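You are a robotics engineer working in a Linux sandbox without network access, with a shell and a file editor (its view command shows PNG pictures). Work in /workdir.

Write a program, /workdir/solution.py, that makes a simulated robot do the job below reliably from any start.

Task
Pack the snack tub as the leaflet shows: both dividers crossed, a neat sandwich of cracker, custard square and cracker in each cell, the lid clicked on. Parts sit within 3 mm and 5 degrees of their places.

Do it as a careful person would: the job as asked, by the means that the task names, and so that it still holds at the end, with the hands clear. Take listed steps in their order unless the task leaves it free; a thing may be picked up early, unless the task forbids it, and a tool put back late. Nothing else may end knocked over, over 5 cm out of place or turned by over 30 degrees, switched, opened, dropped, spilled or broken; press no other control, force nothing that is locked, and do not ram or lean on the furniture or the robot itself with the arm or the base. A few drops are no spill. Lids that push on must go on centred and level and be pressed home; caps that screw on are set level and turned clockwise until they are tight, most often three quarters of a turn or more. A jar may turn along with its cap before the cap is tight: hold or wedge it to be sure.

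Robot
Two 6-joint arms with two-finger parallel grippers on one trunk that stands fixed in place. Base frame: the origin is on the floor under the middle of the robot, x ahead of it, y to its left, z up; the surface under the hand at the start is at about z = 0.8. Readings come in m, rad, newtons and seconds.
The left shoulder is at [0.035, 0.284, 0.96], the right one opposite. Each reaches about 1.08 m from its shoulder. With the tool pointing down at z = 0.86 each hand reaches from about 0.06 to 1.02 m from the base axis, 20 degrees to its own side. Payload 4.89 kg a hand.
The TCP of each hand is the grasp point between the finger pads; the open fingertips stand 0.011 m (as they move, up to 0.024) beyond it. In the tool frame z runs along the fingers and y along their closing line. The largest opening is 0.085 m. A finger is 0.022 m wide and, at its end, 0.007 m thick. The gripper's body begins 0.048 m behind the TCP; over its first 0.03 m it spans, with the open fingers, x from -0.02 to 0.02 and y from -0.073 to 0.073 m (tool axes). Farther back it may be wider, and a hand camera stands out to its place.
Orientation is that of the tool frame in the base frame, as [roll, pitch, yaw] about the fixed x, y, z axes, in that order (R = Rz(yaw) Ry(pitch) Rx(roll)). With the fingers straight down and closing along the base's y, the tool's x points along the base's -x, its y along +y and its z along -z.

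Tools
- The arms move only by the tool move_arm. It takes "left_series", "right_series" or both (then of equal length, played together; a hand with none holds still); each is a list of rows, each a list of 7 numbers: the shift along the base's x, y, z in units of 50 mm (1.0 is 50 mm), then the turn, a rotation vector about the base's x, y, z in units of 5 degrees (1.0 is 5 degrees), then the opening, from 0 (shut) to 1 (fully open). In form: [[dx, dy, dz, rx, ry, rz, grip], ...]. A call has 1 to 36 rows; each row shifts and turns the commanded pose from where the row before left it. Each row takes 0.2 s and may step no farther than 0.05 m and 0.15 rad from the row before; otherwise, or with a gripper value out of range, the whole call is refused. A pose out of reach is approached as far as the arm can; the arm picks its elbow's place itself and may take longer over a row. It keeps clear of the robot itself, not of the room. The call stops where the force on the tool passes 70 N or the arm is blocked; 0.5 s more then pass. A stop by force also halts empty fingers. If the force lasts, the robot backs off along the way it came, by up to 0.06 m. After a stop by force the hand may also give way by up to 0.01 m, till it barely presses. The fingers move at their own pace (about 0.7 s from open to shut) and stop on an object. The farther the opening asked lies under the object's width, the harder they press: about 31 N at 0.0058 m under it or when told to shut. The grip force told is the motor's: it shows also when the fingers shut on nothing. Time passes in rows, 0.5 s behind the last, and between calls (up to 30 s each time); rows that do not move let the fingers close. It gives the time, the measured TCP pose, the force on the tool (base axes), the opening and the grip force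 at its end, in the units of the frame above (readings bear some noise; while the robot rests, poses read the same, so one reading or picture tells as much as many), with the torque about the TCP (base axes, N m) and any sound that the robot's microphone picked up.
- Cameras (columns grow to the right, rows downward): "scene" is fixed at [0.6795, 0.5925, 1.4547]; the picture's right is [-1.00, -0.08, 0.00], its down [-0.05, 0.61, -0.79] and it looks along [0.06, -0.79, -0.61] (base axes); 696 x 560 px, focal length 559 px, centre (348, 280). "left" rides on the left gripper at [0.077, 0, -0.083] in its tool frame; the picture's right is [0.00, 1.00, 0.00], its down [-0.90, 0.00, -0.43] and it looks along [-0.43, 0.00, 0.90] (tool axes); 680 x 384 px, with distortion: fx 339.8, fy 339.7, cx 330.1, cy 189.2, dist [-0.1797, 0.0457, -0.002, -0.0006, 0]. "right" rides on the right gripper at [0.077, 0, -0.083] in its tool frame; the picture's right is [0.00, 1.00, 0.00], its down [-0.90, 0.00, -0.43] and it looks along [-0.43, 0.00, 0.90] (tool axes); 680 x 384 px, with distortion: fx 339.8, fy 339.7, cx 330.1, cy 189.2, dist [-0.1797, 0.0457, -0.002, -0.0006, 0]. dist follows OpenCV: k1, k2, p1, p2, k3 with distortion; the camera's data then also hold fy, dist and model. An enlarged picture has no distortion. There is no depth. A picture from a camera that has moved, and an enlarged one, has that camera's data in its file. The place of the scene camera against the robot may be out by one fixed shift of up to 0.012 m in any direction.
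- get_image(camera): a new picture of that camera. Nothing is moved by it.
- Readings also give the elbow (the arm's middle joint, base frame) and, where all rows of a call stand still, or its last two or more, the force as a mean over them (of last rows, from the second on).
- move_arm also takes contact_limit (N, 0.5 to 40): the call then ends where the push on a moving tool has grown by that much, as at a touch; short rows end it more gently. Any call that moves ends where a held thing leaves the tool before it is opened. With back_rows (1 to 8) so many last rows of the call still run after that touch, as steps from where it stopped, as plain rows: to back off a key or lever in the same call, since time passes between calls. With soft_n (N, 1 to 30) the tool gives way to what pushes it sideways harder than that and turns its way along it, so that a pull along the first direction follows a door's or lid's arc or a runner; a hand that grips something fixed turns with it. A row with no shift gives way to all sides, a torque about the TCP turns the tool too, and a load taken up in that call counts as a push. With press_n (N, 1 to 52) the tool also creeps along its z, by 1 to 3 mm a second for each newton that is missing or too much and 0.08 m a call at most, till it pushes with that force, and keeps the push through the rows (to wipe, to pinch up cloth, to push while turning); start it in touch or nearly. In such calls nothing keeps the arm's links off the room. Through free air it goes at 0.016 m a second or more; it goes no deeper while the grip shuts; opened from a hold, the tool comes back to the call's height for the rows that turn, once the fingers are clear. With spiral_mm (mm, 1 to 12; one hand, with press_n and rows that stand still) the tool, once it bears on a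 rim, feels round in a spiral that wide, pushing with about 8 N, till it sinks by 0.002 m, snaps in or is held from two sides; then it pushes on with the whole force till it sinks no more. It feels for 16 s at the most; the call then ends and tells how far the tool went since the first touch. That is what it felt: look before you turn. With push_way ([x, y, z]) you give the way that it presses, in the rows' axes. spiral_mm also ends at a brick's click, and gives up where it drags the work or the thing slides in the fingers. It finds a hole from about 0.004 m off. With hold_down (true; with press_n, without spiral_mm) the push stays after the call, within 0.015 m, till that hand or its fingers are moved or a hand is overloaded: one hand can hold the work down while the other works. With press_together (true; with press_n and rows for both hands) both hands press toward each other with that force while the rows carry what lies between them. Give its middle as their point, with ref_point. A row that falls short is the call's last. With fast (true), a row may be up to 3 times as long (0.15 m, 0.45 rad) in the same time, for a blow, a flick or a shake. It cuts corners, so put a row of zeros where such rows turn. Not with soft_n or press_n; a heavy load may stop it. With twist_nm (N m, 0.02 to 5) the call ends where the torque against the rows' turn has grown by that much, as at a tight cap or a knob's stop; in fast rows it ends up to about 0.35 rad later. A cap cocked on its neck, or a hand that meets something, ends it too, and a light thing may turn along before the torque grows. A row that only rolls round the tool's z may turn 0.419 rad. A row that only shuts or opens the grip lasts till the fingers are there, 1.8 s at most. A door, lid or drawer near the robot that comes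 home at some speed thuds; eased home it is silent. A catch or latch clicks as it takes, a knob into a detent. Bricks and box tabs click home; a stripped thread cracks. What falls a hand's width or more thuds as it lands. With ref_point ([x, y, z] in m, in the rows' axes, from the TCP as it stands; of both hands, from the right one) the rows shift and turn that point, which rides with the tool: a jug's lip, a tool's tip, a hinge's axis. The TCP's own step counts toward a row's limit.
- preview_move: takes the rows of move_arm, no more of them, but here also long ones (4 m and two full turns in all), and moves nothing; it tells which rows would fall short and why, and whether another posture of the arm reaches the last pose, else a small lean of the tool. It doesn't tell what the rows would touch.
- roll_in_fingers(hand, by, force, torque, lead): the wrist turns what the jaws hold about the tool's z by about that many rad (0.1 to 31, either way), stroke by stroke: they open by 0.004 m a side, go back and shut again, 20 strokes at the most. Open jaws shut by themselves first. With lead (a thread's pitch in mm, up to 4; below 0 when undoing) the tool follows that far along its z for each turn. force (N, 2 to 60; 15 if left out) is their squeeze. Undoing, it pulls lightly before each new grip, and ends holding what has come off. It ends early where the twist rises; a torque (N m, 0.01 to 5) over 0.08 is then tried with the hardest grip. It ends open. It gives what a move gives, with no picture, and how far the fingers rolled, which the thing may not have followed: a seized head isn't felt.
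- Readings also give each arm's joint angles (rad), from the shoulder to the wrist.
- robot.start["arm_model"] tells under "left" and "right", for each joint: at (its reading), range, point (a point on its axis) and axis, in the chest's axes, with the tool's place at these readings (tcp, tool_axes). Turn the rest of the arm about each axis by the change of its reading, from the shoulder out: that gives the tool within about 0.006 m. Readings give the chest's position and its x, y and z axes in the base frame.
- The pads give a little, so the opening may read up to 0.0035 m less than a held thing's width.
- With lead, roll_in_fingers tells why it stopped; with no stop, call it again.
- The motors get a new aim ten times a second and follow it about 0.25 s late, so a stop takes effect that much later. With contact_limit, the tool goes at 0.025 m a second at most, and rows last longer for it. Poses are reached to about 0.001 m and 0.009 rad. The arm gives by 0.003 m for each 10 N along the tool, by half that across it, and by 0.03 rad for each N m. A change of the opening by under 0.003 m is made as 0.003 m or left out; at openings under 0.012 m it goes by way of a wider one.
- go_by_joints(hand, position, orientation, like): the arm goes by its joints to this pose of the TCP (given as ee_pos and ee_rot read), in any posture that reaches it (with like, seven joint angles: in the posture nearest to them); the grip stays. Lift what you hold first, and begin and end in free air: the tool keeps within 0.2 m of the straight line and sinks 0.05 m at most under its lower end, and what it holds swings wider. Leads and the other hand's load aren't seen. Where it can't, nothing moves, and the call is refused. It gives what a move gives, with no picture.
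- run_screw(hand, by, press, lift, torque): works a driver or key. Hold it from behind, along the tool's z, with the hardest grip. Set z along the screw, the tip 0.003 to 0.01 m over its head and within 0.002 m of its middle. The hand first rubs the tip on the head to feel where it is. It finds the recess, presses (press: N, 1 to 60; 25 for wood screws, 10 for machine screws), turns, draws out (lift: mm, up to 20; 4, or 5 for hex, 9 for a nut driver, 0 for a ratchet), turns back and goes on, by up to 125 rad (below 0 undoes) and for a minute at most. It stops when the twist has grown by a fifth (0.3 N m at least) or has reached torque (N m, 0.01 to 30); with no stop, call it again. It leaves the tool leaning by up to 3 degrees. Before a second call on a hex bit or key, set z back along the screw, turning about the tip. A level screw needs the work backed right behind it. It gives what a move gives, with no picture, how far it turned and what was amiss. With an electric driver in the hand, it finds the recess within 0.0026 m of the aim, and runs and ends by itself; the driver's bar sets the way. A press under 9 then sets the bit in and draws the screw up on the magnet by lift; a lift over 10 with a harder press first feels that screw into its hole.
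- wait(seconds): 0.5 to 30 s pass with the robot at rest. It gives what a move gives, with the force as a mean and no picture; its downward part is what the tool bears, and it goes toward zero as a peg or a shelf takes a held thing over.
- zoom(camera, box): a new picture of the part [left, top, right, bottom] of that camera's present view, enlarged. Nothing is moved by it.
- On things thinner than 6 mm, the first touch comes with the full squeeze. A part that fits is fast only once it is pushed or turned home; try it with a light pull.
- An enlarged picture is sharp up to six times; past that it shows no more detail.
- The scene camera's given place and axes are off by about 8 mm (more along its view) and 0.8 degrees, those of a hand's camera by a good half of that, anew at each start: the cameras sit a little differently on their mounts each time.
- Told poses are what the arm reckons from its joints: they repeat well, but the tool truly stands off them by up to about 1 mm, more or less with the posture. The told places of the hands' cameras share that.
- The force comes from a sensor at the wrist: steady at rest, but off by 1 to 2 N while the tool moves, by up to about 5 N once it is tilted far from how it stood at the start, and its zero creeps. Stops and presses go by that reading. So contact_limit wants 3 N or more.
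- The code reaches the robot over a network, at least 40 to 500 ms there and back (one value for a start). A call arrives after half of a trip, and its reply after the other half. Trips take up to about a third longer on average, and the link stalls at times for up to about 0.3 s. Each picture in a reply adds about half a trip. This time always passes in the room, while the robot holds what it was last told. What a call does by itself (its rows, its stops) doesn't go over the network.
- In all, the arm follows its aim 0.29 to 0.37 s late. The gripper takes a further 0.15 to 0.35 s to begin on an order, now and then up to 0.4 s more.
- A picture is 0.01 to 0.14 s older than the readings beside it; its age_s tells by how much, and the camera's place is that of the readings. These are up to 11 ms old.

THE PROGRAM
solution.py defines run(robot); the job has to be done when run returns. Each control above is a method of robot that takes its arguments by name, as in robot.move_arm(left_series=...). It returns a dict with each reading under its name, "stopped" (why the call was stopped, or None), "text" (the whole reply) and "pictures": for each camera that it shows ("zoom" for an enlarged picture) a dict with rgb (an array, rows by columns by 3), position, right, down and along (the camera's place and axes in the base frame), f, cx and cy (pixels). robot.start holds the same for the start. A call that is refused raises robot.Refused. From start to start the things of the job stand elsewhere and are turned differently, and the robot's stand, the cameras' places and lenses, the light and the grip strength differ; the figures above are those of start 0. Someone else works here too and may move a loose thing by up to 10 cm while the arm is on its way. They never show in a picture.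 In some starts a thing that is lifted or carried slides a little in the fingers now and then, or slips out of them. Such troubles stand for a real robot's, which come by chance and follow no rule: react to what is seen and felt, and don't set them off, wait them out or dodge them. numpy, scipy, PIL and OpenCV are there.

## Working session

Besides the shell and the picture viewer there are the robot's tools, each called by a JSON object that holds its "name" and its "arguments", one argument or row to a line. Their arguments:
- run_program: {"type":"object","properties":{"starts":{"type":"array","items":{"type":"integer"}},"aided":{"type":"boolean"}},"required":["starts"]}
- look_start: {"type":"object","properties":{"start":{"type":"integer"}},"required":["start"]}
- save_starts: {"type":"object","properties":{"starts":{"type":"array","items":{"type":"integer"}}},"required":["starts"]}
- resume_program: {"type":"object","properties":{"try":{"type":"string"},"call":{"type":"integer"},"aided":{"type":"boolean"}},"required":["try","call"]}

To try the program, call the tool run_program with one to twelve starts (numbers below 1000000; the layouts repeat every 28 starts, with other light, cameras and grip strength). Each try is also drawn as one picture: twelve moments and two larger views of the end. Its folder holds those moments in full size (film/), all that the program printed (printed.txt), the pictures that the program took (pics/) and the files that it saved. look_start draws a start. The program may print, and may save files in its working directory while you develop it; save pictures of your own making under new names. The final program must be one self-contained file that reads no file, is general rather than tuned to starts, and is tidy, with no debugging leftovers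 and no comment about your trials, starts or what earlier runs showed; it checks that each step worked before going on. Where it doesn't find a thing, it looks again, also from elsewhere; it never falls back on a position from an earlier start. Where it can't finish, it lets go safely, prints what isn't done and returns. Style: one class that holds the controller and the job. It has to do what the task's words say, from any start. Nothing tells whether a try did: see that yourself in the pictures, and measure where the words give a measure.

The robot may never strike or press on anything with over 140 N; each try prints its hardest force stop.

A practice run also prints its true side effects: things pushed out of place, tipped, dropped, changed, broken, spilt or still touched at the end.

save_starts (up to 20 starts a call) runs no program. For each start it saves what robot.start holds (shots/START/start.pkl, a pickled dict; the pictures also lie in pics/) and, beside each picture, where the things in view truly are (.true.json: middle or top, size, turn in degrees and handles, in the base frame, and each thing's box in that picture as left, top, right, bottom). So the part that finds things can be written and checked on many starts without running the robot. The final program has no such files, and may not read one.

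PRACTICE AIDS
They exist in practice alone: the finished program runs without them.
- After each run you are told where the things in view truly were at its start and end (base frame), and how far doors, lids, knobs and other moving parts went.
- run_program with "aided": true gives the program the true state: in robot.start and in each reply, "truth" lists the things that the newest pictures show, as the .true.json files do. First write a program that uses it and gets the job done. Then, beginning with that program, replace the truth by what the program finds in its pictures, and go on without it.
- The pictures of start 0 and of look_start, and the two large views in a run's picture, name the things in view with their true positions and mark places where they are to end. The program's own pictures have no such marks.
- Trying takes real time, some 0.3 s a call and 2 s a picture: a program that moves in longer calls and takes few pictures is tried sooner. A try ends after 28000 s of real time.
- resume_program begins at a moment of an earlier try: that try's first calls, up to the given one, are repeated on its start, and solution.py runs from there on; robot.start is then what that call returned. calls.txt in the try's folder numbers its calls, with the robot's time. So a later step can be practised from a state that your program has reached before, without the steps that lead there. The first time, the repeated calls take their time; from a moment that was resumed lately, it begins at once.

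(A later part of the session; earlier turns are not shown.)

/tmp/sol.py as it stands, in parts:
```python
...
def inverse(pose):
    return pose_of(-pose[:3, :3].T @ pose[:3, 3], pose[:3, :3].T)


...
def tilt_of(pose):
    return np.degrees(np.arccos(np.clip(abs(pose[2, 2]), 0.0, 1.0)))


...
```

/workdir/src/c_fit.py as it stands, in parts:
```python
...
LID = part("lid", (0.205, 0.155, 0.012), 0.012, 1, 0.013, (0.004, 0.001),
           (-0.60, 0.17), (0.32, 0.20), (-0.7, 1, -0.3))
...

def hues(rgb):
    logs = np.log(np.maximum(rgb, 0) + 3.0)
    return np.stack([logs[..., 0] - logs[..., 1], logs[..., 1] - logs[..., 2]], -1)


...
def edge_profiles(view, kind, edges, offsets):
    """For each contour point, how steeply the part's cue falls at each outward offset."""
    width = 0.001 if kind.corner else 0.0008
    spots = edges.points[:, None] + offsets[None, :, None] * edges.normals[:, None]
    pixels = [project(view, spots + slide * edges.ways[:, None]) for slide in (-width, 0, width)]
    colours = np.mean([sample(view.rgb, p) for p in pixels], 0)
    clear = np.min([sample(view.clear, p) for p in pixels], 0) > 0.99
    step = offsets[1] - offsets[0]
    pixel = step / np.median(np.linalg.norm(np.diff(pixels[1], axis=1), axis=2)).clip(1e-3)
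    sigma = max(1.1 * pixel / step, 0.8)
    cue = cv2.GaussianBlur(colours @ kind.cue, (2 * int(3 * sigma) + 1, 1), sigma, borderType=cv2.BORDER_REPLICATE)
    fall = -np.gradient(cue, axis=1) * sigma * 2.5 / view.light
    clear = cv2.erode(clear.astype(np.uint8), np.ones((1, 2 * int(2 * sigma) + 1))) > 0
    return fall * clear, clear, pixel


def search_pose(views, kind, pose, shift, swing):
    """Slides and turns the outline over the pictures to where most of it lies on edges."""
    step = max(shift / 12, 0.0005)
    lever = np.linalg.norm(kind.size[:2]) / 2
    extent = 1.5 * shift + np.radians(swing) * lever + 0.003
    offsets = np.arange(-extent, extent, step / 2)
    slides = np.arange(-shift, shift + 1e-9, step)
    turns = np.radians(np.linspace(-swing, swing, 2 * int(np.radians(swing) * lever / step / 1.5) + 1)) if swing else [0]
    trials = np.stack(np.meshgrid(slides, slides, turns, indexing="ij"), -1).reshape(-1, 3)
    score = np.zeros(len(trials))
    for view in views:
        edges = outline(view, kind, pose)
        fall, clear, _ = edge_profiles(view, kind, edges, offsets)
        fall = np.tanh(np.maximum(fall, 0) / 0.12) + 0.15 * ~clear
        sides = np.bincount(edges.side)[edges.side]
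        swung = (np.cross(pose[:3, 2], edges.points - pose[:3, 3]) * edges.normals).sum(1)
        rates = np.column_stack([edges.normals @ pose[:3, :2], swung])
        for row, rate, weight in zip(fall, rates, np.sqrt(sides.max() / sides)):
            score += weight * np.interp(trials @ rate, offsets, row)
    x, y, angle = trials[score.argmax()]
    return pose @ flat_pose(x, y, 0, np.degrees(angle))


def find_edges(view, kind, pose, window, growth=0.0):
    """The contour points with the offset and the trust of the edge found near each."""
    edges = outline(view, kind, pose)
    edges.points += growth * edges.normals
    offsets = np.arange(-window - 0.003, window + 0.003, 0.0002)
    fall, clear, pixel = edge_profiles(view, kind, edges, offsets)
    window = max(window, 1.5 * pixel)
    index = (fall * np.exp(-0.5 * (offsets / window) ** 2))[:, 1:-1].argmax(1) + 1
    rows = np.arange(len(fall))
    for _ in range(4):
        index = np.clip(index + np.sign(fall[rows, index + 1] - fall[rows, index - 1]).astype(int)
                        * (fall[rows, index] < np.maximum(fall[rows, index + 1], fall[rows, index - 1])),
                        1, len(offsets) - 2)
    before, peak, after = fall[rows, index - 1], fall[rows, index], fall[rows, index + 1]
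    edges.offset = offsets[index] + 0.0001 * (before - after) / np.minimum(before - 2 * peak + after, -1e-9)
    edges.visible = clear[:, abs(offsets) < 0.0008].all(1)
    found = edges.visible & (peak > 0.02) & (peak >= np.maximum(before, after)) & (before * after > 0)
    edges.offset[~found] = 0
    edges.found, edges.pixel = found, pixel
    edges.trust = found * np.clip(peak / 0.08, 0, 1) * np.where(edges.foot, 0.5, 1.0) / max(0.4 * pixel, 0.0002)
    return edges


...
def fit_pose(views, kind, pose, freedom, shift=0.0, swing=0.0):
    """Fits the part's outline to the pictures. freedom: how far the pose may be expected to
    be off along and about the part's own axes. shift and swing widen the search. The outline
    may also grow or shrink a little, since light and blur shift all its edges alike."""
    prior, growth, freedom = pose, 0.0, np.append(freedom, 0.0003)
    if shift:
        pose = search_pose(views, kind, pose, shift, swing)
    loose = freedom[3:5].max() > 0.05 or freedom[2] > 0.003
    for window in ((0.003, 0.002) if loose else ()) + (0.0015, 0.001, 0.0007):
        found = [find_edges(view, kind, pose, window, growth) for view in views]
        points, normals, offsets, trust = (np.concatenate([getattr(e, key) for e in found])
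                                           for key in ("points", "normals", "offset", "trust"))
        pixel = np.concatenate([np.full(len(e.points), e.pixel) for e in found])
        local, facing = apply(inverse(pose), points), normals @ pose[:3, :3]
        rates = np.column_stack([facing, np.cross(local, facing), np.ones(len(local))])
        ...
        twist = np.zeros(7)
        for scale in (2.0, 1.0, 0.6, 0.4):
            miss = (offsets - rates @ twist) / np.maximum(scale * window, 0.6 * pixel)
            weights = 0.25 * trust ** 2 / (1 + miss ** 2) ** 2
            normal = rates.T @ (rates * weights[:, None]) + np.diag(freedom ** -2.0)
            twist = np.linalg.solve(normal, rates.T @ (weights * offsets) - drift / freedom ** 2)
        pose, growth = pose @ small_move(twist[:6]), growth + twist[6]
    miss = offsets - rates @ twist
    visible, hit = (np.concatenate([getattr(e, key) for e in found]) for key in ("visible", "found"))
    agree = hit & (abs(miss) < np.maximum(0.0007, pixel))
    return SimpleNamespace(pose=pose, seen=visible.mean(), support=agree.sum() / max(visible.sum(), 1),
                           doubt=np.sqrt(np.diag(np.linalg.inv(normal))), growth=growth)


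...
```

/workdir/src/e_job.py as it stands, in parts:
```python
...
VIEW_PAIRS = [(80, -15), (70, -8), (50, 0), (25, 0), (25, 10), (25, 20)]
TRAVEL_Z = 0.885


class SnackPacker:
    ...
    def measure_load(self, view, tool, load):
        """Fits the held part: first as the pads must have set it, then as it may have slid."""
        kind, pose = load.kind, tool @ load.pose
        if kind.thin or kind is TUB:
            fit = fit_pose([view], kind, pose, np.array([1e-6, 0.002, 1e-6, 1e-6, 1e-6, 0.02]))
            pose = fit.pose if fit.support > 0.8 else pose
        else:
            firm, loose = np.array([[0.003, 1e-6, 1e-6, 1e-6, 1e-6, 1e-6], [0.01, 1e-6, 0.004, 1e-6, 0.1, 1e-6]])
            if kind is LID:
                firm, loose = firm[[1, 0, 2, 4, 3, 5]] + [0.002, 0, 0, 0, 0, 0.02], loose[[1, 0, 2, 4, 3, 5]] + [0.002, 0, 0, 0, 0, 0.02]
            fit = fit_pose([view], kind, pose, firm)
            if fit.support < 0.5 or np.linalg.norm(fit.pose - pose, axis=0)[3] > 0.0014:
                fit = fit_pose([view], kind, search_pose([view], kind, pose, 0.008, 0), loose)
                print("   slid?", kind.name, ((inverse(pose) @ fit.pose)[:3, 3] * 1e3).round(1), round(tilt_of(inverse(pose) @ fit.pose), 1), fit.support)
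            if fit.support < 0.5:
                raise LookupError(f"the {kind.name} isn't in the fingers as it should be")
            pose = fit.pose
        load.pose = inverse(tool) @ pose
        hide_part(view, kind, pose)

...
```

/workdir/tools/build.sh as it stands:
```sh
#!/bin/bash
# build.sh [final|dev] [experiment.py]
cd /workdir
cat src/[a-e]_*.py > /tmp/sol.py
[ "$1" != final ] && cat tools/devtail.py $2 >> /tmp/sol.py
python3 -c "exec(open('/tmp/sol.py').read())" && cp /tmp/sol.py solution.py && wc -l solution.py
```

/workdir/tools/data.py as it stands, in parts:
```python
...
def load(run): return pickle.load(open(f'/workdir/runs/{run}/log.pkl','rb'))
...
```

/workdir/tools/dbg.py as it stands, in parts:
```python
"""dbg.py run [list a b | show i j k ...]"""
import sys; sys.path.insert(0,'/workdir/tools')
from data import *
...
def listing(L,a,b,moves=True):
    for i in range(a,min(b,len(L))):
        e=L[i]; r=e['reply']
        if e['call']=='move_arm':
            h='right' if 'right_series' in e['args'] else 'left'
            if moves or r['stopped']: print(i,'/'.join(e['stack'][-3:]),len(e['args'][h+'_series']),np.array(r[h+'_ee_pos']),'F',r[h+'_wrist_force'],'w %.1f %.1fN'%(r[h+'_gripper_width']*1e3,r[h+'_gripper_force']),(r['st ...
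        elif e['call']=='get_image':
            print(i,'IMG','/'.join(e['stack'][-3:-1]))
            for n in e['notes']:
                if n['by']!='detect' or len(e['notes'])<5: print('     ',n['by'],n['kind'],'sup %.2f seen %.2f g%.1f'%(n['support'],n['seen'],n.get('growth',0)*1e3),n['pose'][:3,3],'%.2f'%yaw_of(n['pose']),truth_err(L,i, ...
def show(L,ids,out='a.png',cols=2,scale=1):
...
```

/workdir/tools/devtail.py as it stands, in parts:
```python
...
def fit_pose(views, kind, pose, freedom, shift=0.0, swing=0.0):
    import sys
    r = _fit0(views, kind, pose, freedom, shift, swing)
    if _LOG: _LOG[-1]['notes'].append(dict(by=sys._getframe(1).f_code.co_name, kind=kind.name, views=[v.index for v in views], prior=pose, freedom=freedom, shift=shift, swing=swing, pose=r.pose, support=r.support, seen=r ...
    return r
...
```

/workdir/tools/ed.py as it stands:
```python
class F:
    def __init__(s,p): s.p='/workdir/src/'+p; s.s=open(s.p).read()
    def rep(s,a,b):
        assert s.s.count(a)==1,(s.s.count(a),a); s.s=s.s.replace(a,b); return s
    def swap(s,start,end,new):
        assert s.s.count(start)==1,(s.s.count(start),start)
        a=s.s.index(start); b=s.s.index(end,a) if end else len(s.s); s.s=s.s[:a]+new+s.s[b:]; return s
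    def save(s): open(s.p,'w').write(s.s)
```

View /workdir/view/a.png

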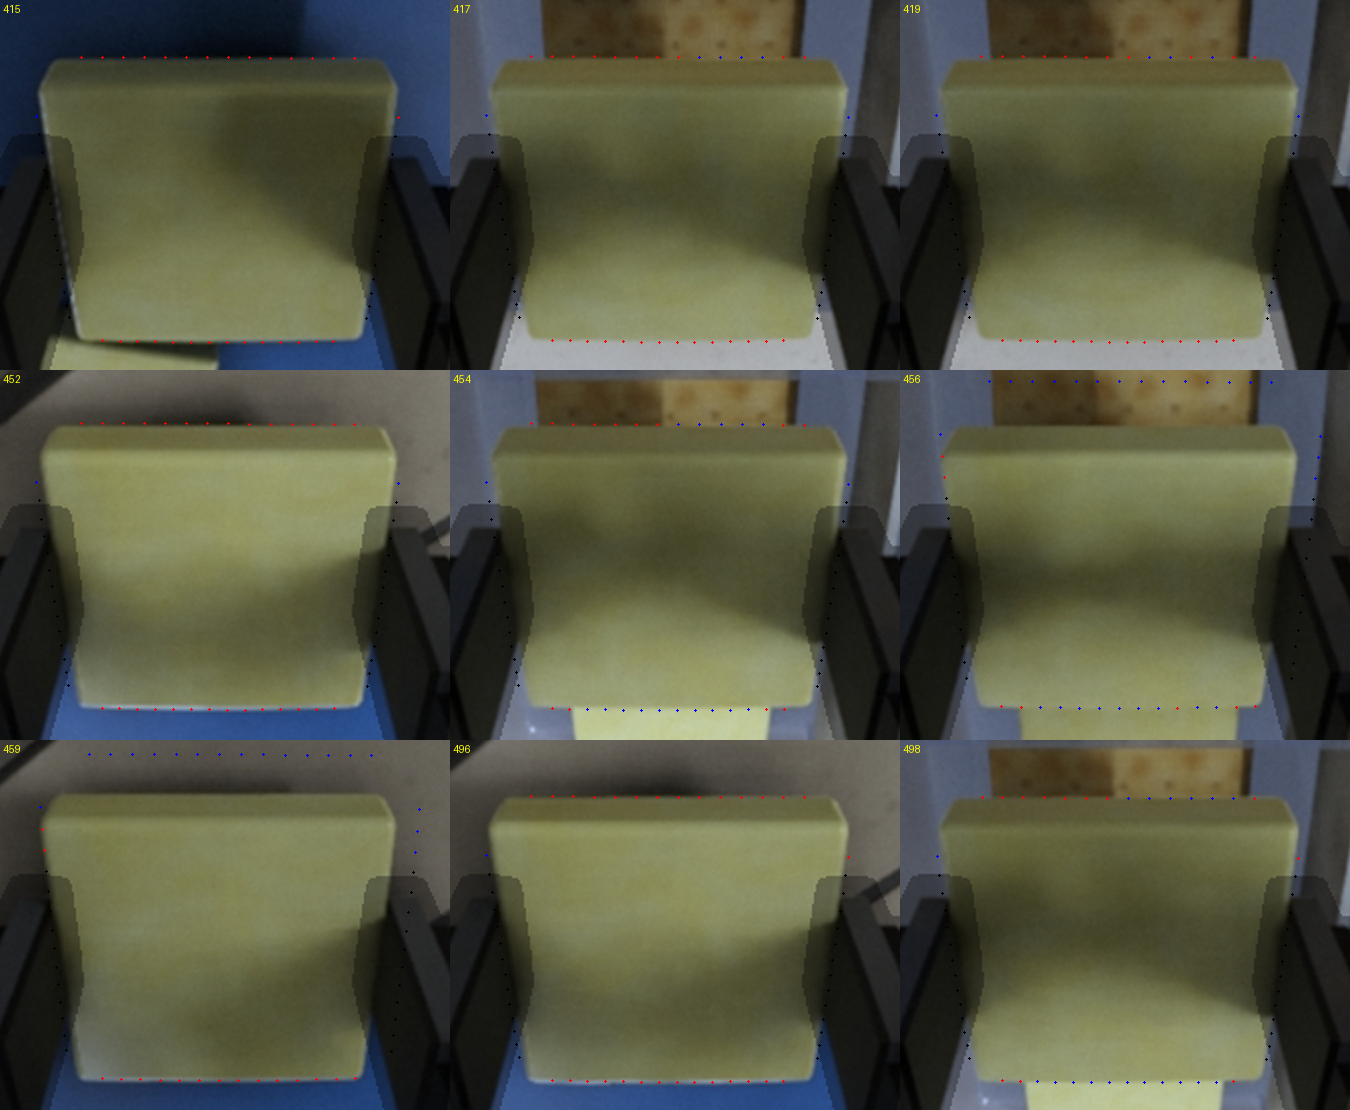

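```bash
cd /workdir && python3 - <<'E'
import sys; sys.path.insert(0,'/workdir/tools')
from ed import F
f=F('c_fit.py')
f.rep('''    cue = cv2.GaussianBlur(colours @ kind.cue, (2 * int(3 * sigma) + 1, 1), sigma, borderType=cv2.BORDER_REPLICATE)
    fall = -np.gradient(cue, axis=1) * sigma * 2.5 / view.light
''','''    colours = cv2.GaussianBlur(colours, (2 * int(3 * sigma) + 1, 1), sigma, borderType=cv2.BORDER_REPLICATE)
    steps = -np.gradient(colours, axis=1) * sigma * 2.5 / view.light
    fall = np.linalg.norm(steps, axis=2) / 2 if kind.cue is None else steps @ kind.cue
''')
f.rep('''def hues(rgb):''','''def on_any_ground(kind):
    """The same part, with any step in colour counting as its edge."""
    return SimpleNamespace(**{**vars(kind), "cue": None})


def hues(rgb):''')
f.rep('''    """Slides and turns the outline over the pictures to where most of it lies on edges."""
    step = max(shift / 12, 0.0005)
    lever = np.linalg.norm(kind.size[:2]) / 2
    extent = 1.5 * shift + np.radians(swing) * lever + 0.003
    offsets = np.arange(-extent, extent, step / 2)
    slides = np.arange(-shift, shift + 1e-9, step)
''','''    """Slides and turns the outline over the pictures to where most of it lies on edges."""
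    step = max(np.max(shift) / 12, 0.0005)
    lever = np.linalg.norm(kind.size[:2]) / 2
    extent = 1.5 * np.max(shift) + np.radians(swing) * lever + 0.003
    offsets = np.arange(-extent, extent, step / 2)
    slides = [np.arange(-reach, reach + 1e-9, step) for reach in np.broadcast_to(shift, 2)]
''').rep("np.meshgrid(slides, slides, turns","np.meshgrid(*slides, turns").rep("    if shift:\n","    if np.any(shift):\n")
f.rep('''    edges.found, edges.pixel = found, pixel
''','''    edges.found, edges.pixel, edges.strength = found, pixel, np.tanh(peak / 0.12)
''')
f.rep('''    visible, hit = (np.concatenate([getattr(e, key) for e in found]) for key in ("visible", "found"))
''','''    visible, hit, strength = (np.concatenate([getattr(e, key) for e in found]) for key in ("visible", "found", "strength"))
''').rep("doubt=np.sqrt(np.diag(np.linalg.inv(normal))), growth=growth)","strength=strength[agree].sum() / max(visible.sum(), 1), growth=growth)")
f.save()
f=F('e_job.py')
f.swap("            firm, loose = np.array([[0.003","        load.pose = inverse(tool) @ pose\n",'''            firm, loose, along = IN_HAND[kind is LID]
            fit = fit_pose([view], on_any_ground(kind), pose, firm)
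            slid = fit_pose([view], on_any_ground(kind), pose, loose, along)
            if slid.strength > 1.5 * fit.strength + 0.05 or np.linalg.norm(fit.pose - pose, axis=0)[3] > 0.0014:
                print("   slid?", kind.name, ((inverse(pose) @ slid.pose)[:3, 3] * 1e3).round(1), round(tilt_of(inverse(pose) @ slid.pose), 1), round(fit.strength, 2), round(slid.strength, 2))
                fit = slid
            pose = fit.pose if fit.strength > 0.2 else pose
''')
f.rep("TRAVEL_Z = 0.885\n",'''IN_HAND = {False: (np.array([0.003, 1e-6, 1e-6, 1e-6, 1e-6, 1e-6]), np.array([0.01, 1e-6, 0.003, 1e-6, 0.05, 1e-6]), (0.008, 0)),
           True: (np.array([0.002, 0.003, 1e-6, 1e-6, 1e-6, 0.02]), np.array([0.002, 0.01, 0.003, 0.1, 1e-6, 0.02]), (0, 0.008))}
TRAVEL_Z = 0.885
''')
f.save()
p='/workdir/tools/devtail.py'; s=open(p).read().replace("doubt=r.doubt,","strength=r.strength,"); open(p,'w').write(s)
p='/workdir/tools/dbg.py'; s=open(p).read().replace("'sup %.2f seen %.2f g%.1f'%(n['support'],n['seen'],","'sup %.2f str %.2f seen %.2f g%.1f'%(n['support'],n.get('strength',0),n['seen'],"); open(p,'w').write(s)
E
tools/build.sh dev
```

```text
1313 solution.py
```

{"name": "run_program", "arguments": {
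  "starts": [1],
  "aided": true
}}

```text
start 1: the program ran to its end; ended at 1390 s after 736 calls; force stops 0; side effects: none; picture: runs/016_start1/film.png
truly, at the start (base frame, m): snack tub middle [0.826, -0.005, 0.823], turned -91.0 degrees; long divider middle [0.862, -0.26, 0.823], turned -76.0 degrees; short divider middle [0.808, -0.273, 0.823], turned -76.0 degrees; plain cracker middle [0.601, 0.276, 0.817], turned -91.0 degrees; plain cracker middle [0.671, 0.273, 0.817], turned -91.0 degrees; custard square middle [0.665, -0.358, 0.805], turned -91.0 degrees; plain cracker middle [0.597, 0.186, 0.817], turned -93.0 degrees; plain cracker middle [0.667, 0.183, 0.817], turned -95.0 degrees; custard square middle [0.704, -0.236, 0.813], turned -90.0 degrees; plain cracker middle [0.594, 0.096, 0.817], turned -93.0 degrees; plain cracker middle [0.664, 0.093, 0.817], turned -95.0 degrees; custard square middle [0.573, -0.104, 0.813], turned -38.0 degrees; plain cracker middle [0.59, 0.006, 0.817], turned -90.0 degrees; plain cracker middle [0.66, 0.003, 0.817], turned -92.0 degrees; custard square middle [0.625, -0.218, 0.813], turned -79.0 degrees; snack tub lid middle [0.801, 0.238, 0.814], turned -94.0 degrees
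truly, at the end (base frame, m): snack tub middle [0.802, -0.02, 0.823], turned -91.0 degrees; long divider middle [0.801, -0.02, 0.819], turned -91.0 degrees; short divider middle [0.801, -0.02, 0.819], turned -2.0 degrees; plain cracker middle [0.839, 0.027, 0.823], turned -91.0 degrees; plain cracker middle [0.766, 0.029, 0.823], turned -92.0 degrees; custard square middle [0.839, 0.028, 0.815], turned -91.0 degrees; plain cracker middle [0.837, -0.069, 0.823], turned -91.0 degrees; plain cracker middle [0.764, -0.067, 0.823], turned -91.0 degrees; custard square middle [0.768, 0.029, 0.815], turned -91.0 degrees; plain cracker middle [0.839, 0.027, 0.807], turned -91.0 degrees; plain cracker middle [0.766, 0.03, 0.807], turned 179.0 degrees; custard square middle [0.765, -0.068, 0.815], turned -2.0 degrees; plain cracker middle [0.836, -0.07, 0.807], turned -91.0 degrees; plain cracker middle [0.764, -0.067, 0.807], turned -91.0 degrees; custard square middle [0.837, -0.07, 0.815], turned -91.0 degrees; snack tub lid middle [0.801, 0.238, 0.814], turned -94.0 degrees
  caught at 0.0211
  caught at 0.0002
long divider [0. 0.] off [ 0.   0.5 -0.9] -0.1 0.0 tub moved [-0.1  0.2]
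  caught at -0.0004
short divider [0. 0.] off [-0.  -0.6  0.8] -0.0 0.2 tub moved [-0.   0.1]
   touch False 0.0032
cracker [-0.0485 -0.036 ] off [ 0.4  0.8 -1.6] 0.9 3.4 tub moved [-0.1 -0.1]
   touch False 0.0032
cracker [-0.0485  0.036 ] off [-0.6 -0.3 -1.3] 0.7 3.8 tub moved [-1.4  0.3]
   touch False 0.0032
cracker [ 0.0485 -0.036 ] off [ 0.3  0.4 -1.5] 0.4 1.2 tub moved [ 1.3 -0.1]
   touch False 0.0032
cracker [0.0485 0.036 ] off [ 0.3 -0.4 -0. ] 0.5 1.1 tub moved [ 0.2 -0. ]
   touch False 0.0
custard square [-0.0485 -0.036 ] off [-0.5  0.5 -1.2] 0.4 0.9 tub moved [ 0.2 -0.1]
   touch False 0.0
custard square [-0.0485  0.036 ] off [-0.3  0.  -0.4] 0.0 1.0 tub moved [-0.1  0.1]
   touch False 0.0
custard square [ 0.0485 -0.036 ] off [-0.6 -0.1 -0.6] 0.4 2.3 tub moved [ 0.2 -0.1]
   slid? custard square [-5.  -0.  -0.7] 2.3 0.36 0.65
   touch True 0.0005
custard square [0.0485 0.036 ] off [-1.4 -0.2 -0.2] 0.2 0.5 tub moved [-0.1  0.2]
   touch False 0.0
cracker [-0.0485 -0.036 ] off [-0.3 -0.2 -1.9] 0.5 2.4 tub moved [-0.4 -0.2]
   touch False 0.0
cracker [-0.0485  0.036 ] off [-0.1 -0.6 -1.5] 0.5 1.9 tub moved [-0.7  0.3]
   touch False 0.0
cracker [ 0.0485 -0.036 ] off [-0.3 -0.  -2.1] 0.8 3.1 tub moved [-0. -0.]
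   touch False 0.0
cracker [0.0485 0.036 ] off [ 0.6 -0.5 -0. ] 0.7 2.7 tub moved [-0.   0.1]
Looking again: the fingers closed to 70 mm on the lid.
```

```bash
cd /workdir; ls; wc -l src/*; cat src/a_geometry.py src/b_views.py
```

```text
pics
runs
shots
solution.py
src
start0
tools
view
   85 src/a_geometry.py
  129 src/b_views.py
  293 src/c_fit.py
  154 src/d_plan.py
  608 src/e_job.py
 1269 total
"""Packs a snack tub: crossed dividers, four cracker sandwiches and the lid."""
from types import SimpleNamespace

import cv2
import numpy as np
from scipy.optimize import least_squares
from scipy.spatial.transform import Rotation

UP = np.array([0.0, 0.0, 1.0])
FINGERS_DOWN = np.diag([-1.0, 1.0, -1.0])
MAX_OPENING = 0.085
TABLE_Z = 0.8


# ---------------------------------------------------------------- poses

def pose_of(position, rotation=None):
    pose = np.eye(4)
    pose[:3, 3] = position
    if rotation is not None:
        pose[:3, :3] = rotation
    return pose


def turn(axis, degrees):
    return Rotation.from_euler(axis, degrees, degrees=True).as_matrix()


def flat_pose(x, y, z, yaw):
    return pose_of([x, y, z], turn("z", yaw))


def small_move(twist):
    """The pose made of a shift and a rotation vector."""
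    return pose_of(twist[:3], Rotation.from_rotvec(twist[3:]).as_matrix())


def shifted(pose, shift):
    moved = pose.copy()
    moved[:3, 3] += shift
    return moved


def apply(pose, points):
    return np.asarray(points) @ pose[:3, :3].T + pose[:3, 3]


def inverse(pose):
    return pose_of(-pose[:3, :3].T @ pose[:3, 3], pose[:3, :3].T)


def yaw_of(pose):
    return np.degrees(np.arctan2(pose[1, 0], pose[0, 0]))


def tilt_of(pose):
    return np.degrees(np.arccos(np.clip(abs(pose[2, 2]), 0.0, 1.0)))


def wrap(angle, period=360.0):
    return (angle + period / 2) % period - period / 2


def gap(a, b):
    """Distance of two poses in the table's plane."""
    return np.linalg.norm(a[:2, 3] - b[:2, 3])


def tool_rotation(yaw, lean=0.0, roll=0.0):
    """Fingers down; at yaw 0 they close along y and a lean points them ahead."""
    return turn("z", yaw) @ FINGERS_DOWN @ turn("y", -lean) @ turn("x", roll)


def tool_yaw(pose):
    return np.degrees(np.arctan2(-pose[0, 1], pose[1, 1]))


def tip_length(opening):
    """How far the fingertips stand beyond the TCP: they swing on a parallel linkage."""
    return np.sqrt(0.0575 ** 2 - (opening / 2 - 0.0055) ** 2) - 0.033


def box_corners(low, high):
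    return np.array([[x, y, z] for x in (low[0], high[0]) for y in (low[1], high[1])
                     for z in (low[2], high[2])])


# ---------------------------------------------------------------- pictures

def make_view(picture, correction=np.eye(4), rise=0.0):
    """A picture with its lens and its camera's pose, corrected for the camera's seat."""
    axes = np.column_stack([picture["right"], picture["down"], picture["along"]])
    told = pose_of(np.add(picture["position"], rise * UP), Rotation.from_matrix(axes).as_matrix())
    lens = np.array([[picture["f"], 0, picture["cx"]],
                     [0, picture.get("fy", picture["f"]), picture["cy"]], [0, 0, 1.0]])
    rgb = np.asarray(picture["rgb"], np.float32)
    return SimpleNamespace(rgb=rgb, told=told, pose=told @ correction, lens=lens,
                           dist=np.array(picture.get("dist", np.zeros(5)), float),
                           clear=np.ones(rgb.shape[:2], np.float32), cues={},
                           light=float(np.percentile(rgb[::8, ::8, 1], 65)) + 10)


def project(view, points):
    local = apply(inverse(view.pose), points)
    depth = np.maximum(local[..., 2], 1e-3)
    x, y = np.clip(local[..., 0] / depth, -4, 4), np.clip(local[..., 1] / depth, -4, 4)
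    k1, k2, p1, p2, k3 = view.dist
    r2 = x * x + y * y
    radial = 1 + r2 * (k1 + r2 * (k2 + r2 * k3))
    u = x * radial + 2 * p1 * x * y + p2 * (r2 + 2 * x * x)
    v = y * radial + p1 * (r2 + 2 * y * y) + 2 * p2 * x * y
    return np.stack([u * view.lens[0, 0] + view.lens[0, 2], v * view.lens[1, 1] + view.lens[1, 2]], -1)


def sample(image, pixels):
    """Bilinear samples at an array of rows of pixels; zero outside the picture."""
    pixels = np.asarray(pixels, np.float32)
    return cv2.remap(image, pixels[..., 0], pixels[..., 1], cv2.INTER_LINEAR,
                     borderMode=cv2.BORDER_CONSTANT, borderValue=0)


def plane_grid(low, high, step, z):
    """Points of a level plane: rows run along x, columns along y."""
    x, y = np.meshgrid(np.arange(low[0], high[0], step), np.arange(low[1], high[1], step), indexing="ij")
    return np.stack([x, y, np.full_like(x, z)], -1)


def silhouette_mask(view, corners, margin):
    """The pixels that a convex body covers, grown by a margin in pixels."""
    share = np.linspace(0, 1, 5)[:, None, None, None]
    points = (corners[:, None] * share + corners[None] * (1 - share)).reshape(-1, 3)
    points = points[apply(inverse(view.pose), points)[:, 2] > 0.01]
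    mask = np.zeros(view.clear.shape, np.uint8)
    if len(points) >= 3:
        hull = cv2.convexHull(np.clip(project(view, points), -3000, 3000).round().astype(np.int32))
        cv2.fillConvexPoly(mask, hull, 1)
        if margin > 0:
            cv2.polylines(mask, [hull], True, 1, 2 * int(margin))
    return mask > 0


def finger_boxes(opening):
    """Boxes (low and high corner, tool frame) that hold one finger and its links."""
    face, tip = opening / 2, tip_length(opening)
    return [((-0.011, face, tip - 0.038), (0.011, face + 0.0075, tip)),
            ((-0.008, face, tip - 0.038), (0.008, face + 0.0135, tip - 0.008)),
            ((-0.0195, face, tip - 0.080), (0.0195, face + 0.013, tip - 0.040)),
            ((-0.010, face, tip - 0.085), (0.010, face + 0.032, tip - 0.045))]


def hide_fingers(view, tool, opening, margin):
    for low, high in finger_boxes(opening):
        for side in (1, -1):
            corners = apply(tool, box_corners(low, high) * [1, side, 1])
            view.clear[silhouette_mask(view, corners, margin)] = 0
    view.clear[:2] = view.clear[-14:] = view.clear[:, :2] = view.clear[:, -2:] = 0


# ---------------------------------------------------------------- camera seat

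def track_texture(views, middle):
    """Rays (camera axes) to the same spots of texture in several views, NaN where unseen."""
    step = 0.0007
    grid = plane_grid(middle[:2] - 0.2, middle[:2] + 0.2, step, middle[2])
    flats, masks = [], []
    for view in views:
        pixels = project(view, grid)
        grey = np.log(sample(view.rgb.mean(2), pixels) + 8)
        detail = cv2.GaussianBlur(grey, (0, 0), 1.0) - cv2.GaussianBlur(grey, (0, 0), 7.0)
        flats.append((128 + 120 * np.tanh(detail * 7)).astype(np.uint8))
        masks.append(cv2.erode((sample(view.clear, pixels) > 0.99).astype(np.uint8), np.ones((25, 25))))
    spots = cv2.goodFeaturesToTrack(flats[0], 700, 0.02, 8, mask=masks[0], blockSize=7)
    if spots is None:
        return np.zeros((0, len(views), 3))
    rays = np.full((len(spots), len(views), 3), np.nan)
    options = dict(winSize=(21, 21), maxLevel=3, criteria=(3, 40, 0.005))
    for k, view in enumerate(views):
        there, found, _ = cv2.calcOpticalFlowPyrLK(flats[0], flats[k], spots, None, **options)
        back, returned, _ = cv2.calcOpticalFlowPyrLK(flats[k], flats[0], there, None, **options)
        good = (found & returned).ravel().astype(bool) & (np.linalg.norm(back - spots, axis=2).ravel() < 0.4)
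        good &= sample(masks[k], there).ravel() > 0
        points = grid[0, 0] + np.column_stack([there[:, 0, 1], there[:, 0, 0], np.zeros(len(there))]) * step
        local = apply(inverse(view.pose), points[good])
        rays[good, k] = local / np.linalg.norm(local, axis=1, keepdims=True)
    return rays[np.isfinite(rays[..., 0]).sum(1) >= 4]


def intersect_rays(poses, rays):
    """The point nearest to each bundle of rays, and how far each ray misses it."""
    seen = np.isfinite(rays[..., :1])
    ways = np.einsum("kij,nkj->nki", poses[:, :3, :3], np.nan_to_num(rays))
    across = (np.eye(3) - ways[..., None] * ways[..., None, :]) * seen[..., None]
    origins = poses[:, :3, 3]
    points = np.linalg.solve(across.sum(1), np.einsum("nkij,kj->ni", across, origins)[..., None])[..., 0]
    return points, np.einsum("nkij,nkj->nki", across, points[:, None] - origins)


def solve_seat(views, middle):
    """How the camera sits against its told pose, so that all views agree; None if unsure."""
    told = np.array([view.told for view in views])
    twist = np.zeros(6)
    for _ in range(2):
        rays = track_texture(views, middle)
        for limit in (0.0015, 0.0007, None):
            if len(rays) < 25:
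                return None
            twist = least_squares(lambda t: intersect_rays(told @ small_move(t), rays)[1].ravel() * 1e3,
                                  twist, loss="soft_l1", f_scale=0.2, x_scale=1e-3).x
            points, misses = intersect_rays(told @ small_move(twist), rays)
            if limit:
                rays = rays[np.linalg.norm(misses, axis=2).max(1) < limit]
        for view in views:
            view.pose = view.told @ small_move(twist)
    return SimpleNamespace(seat=small_move(twist), points=points)
```

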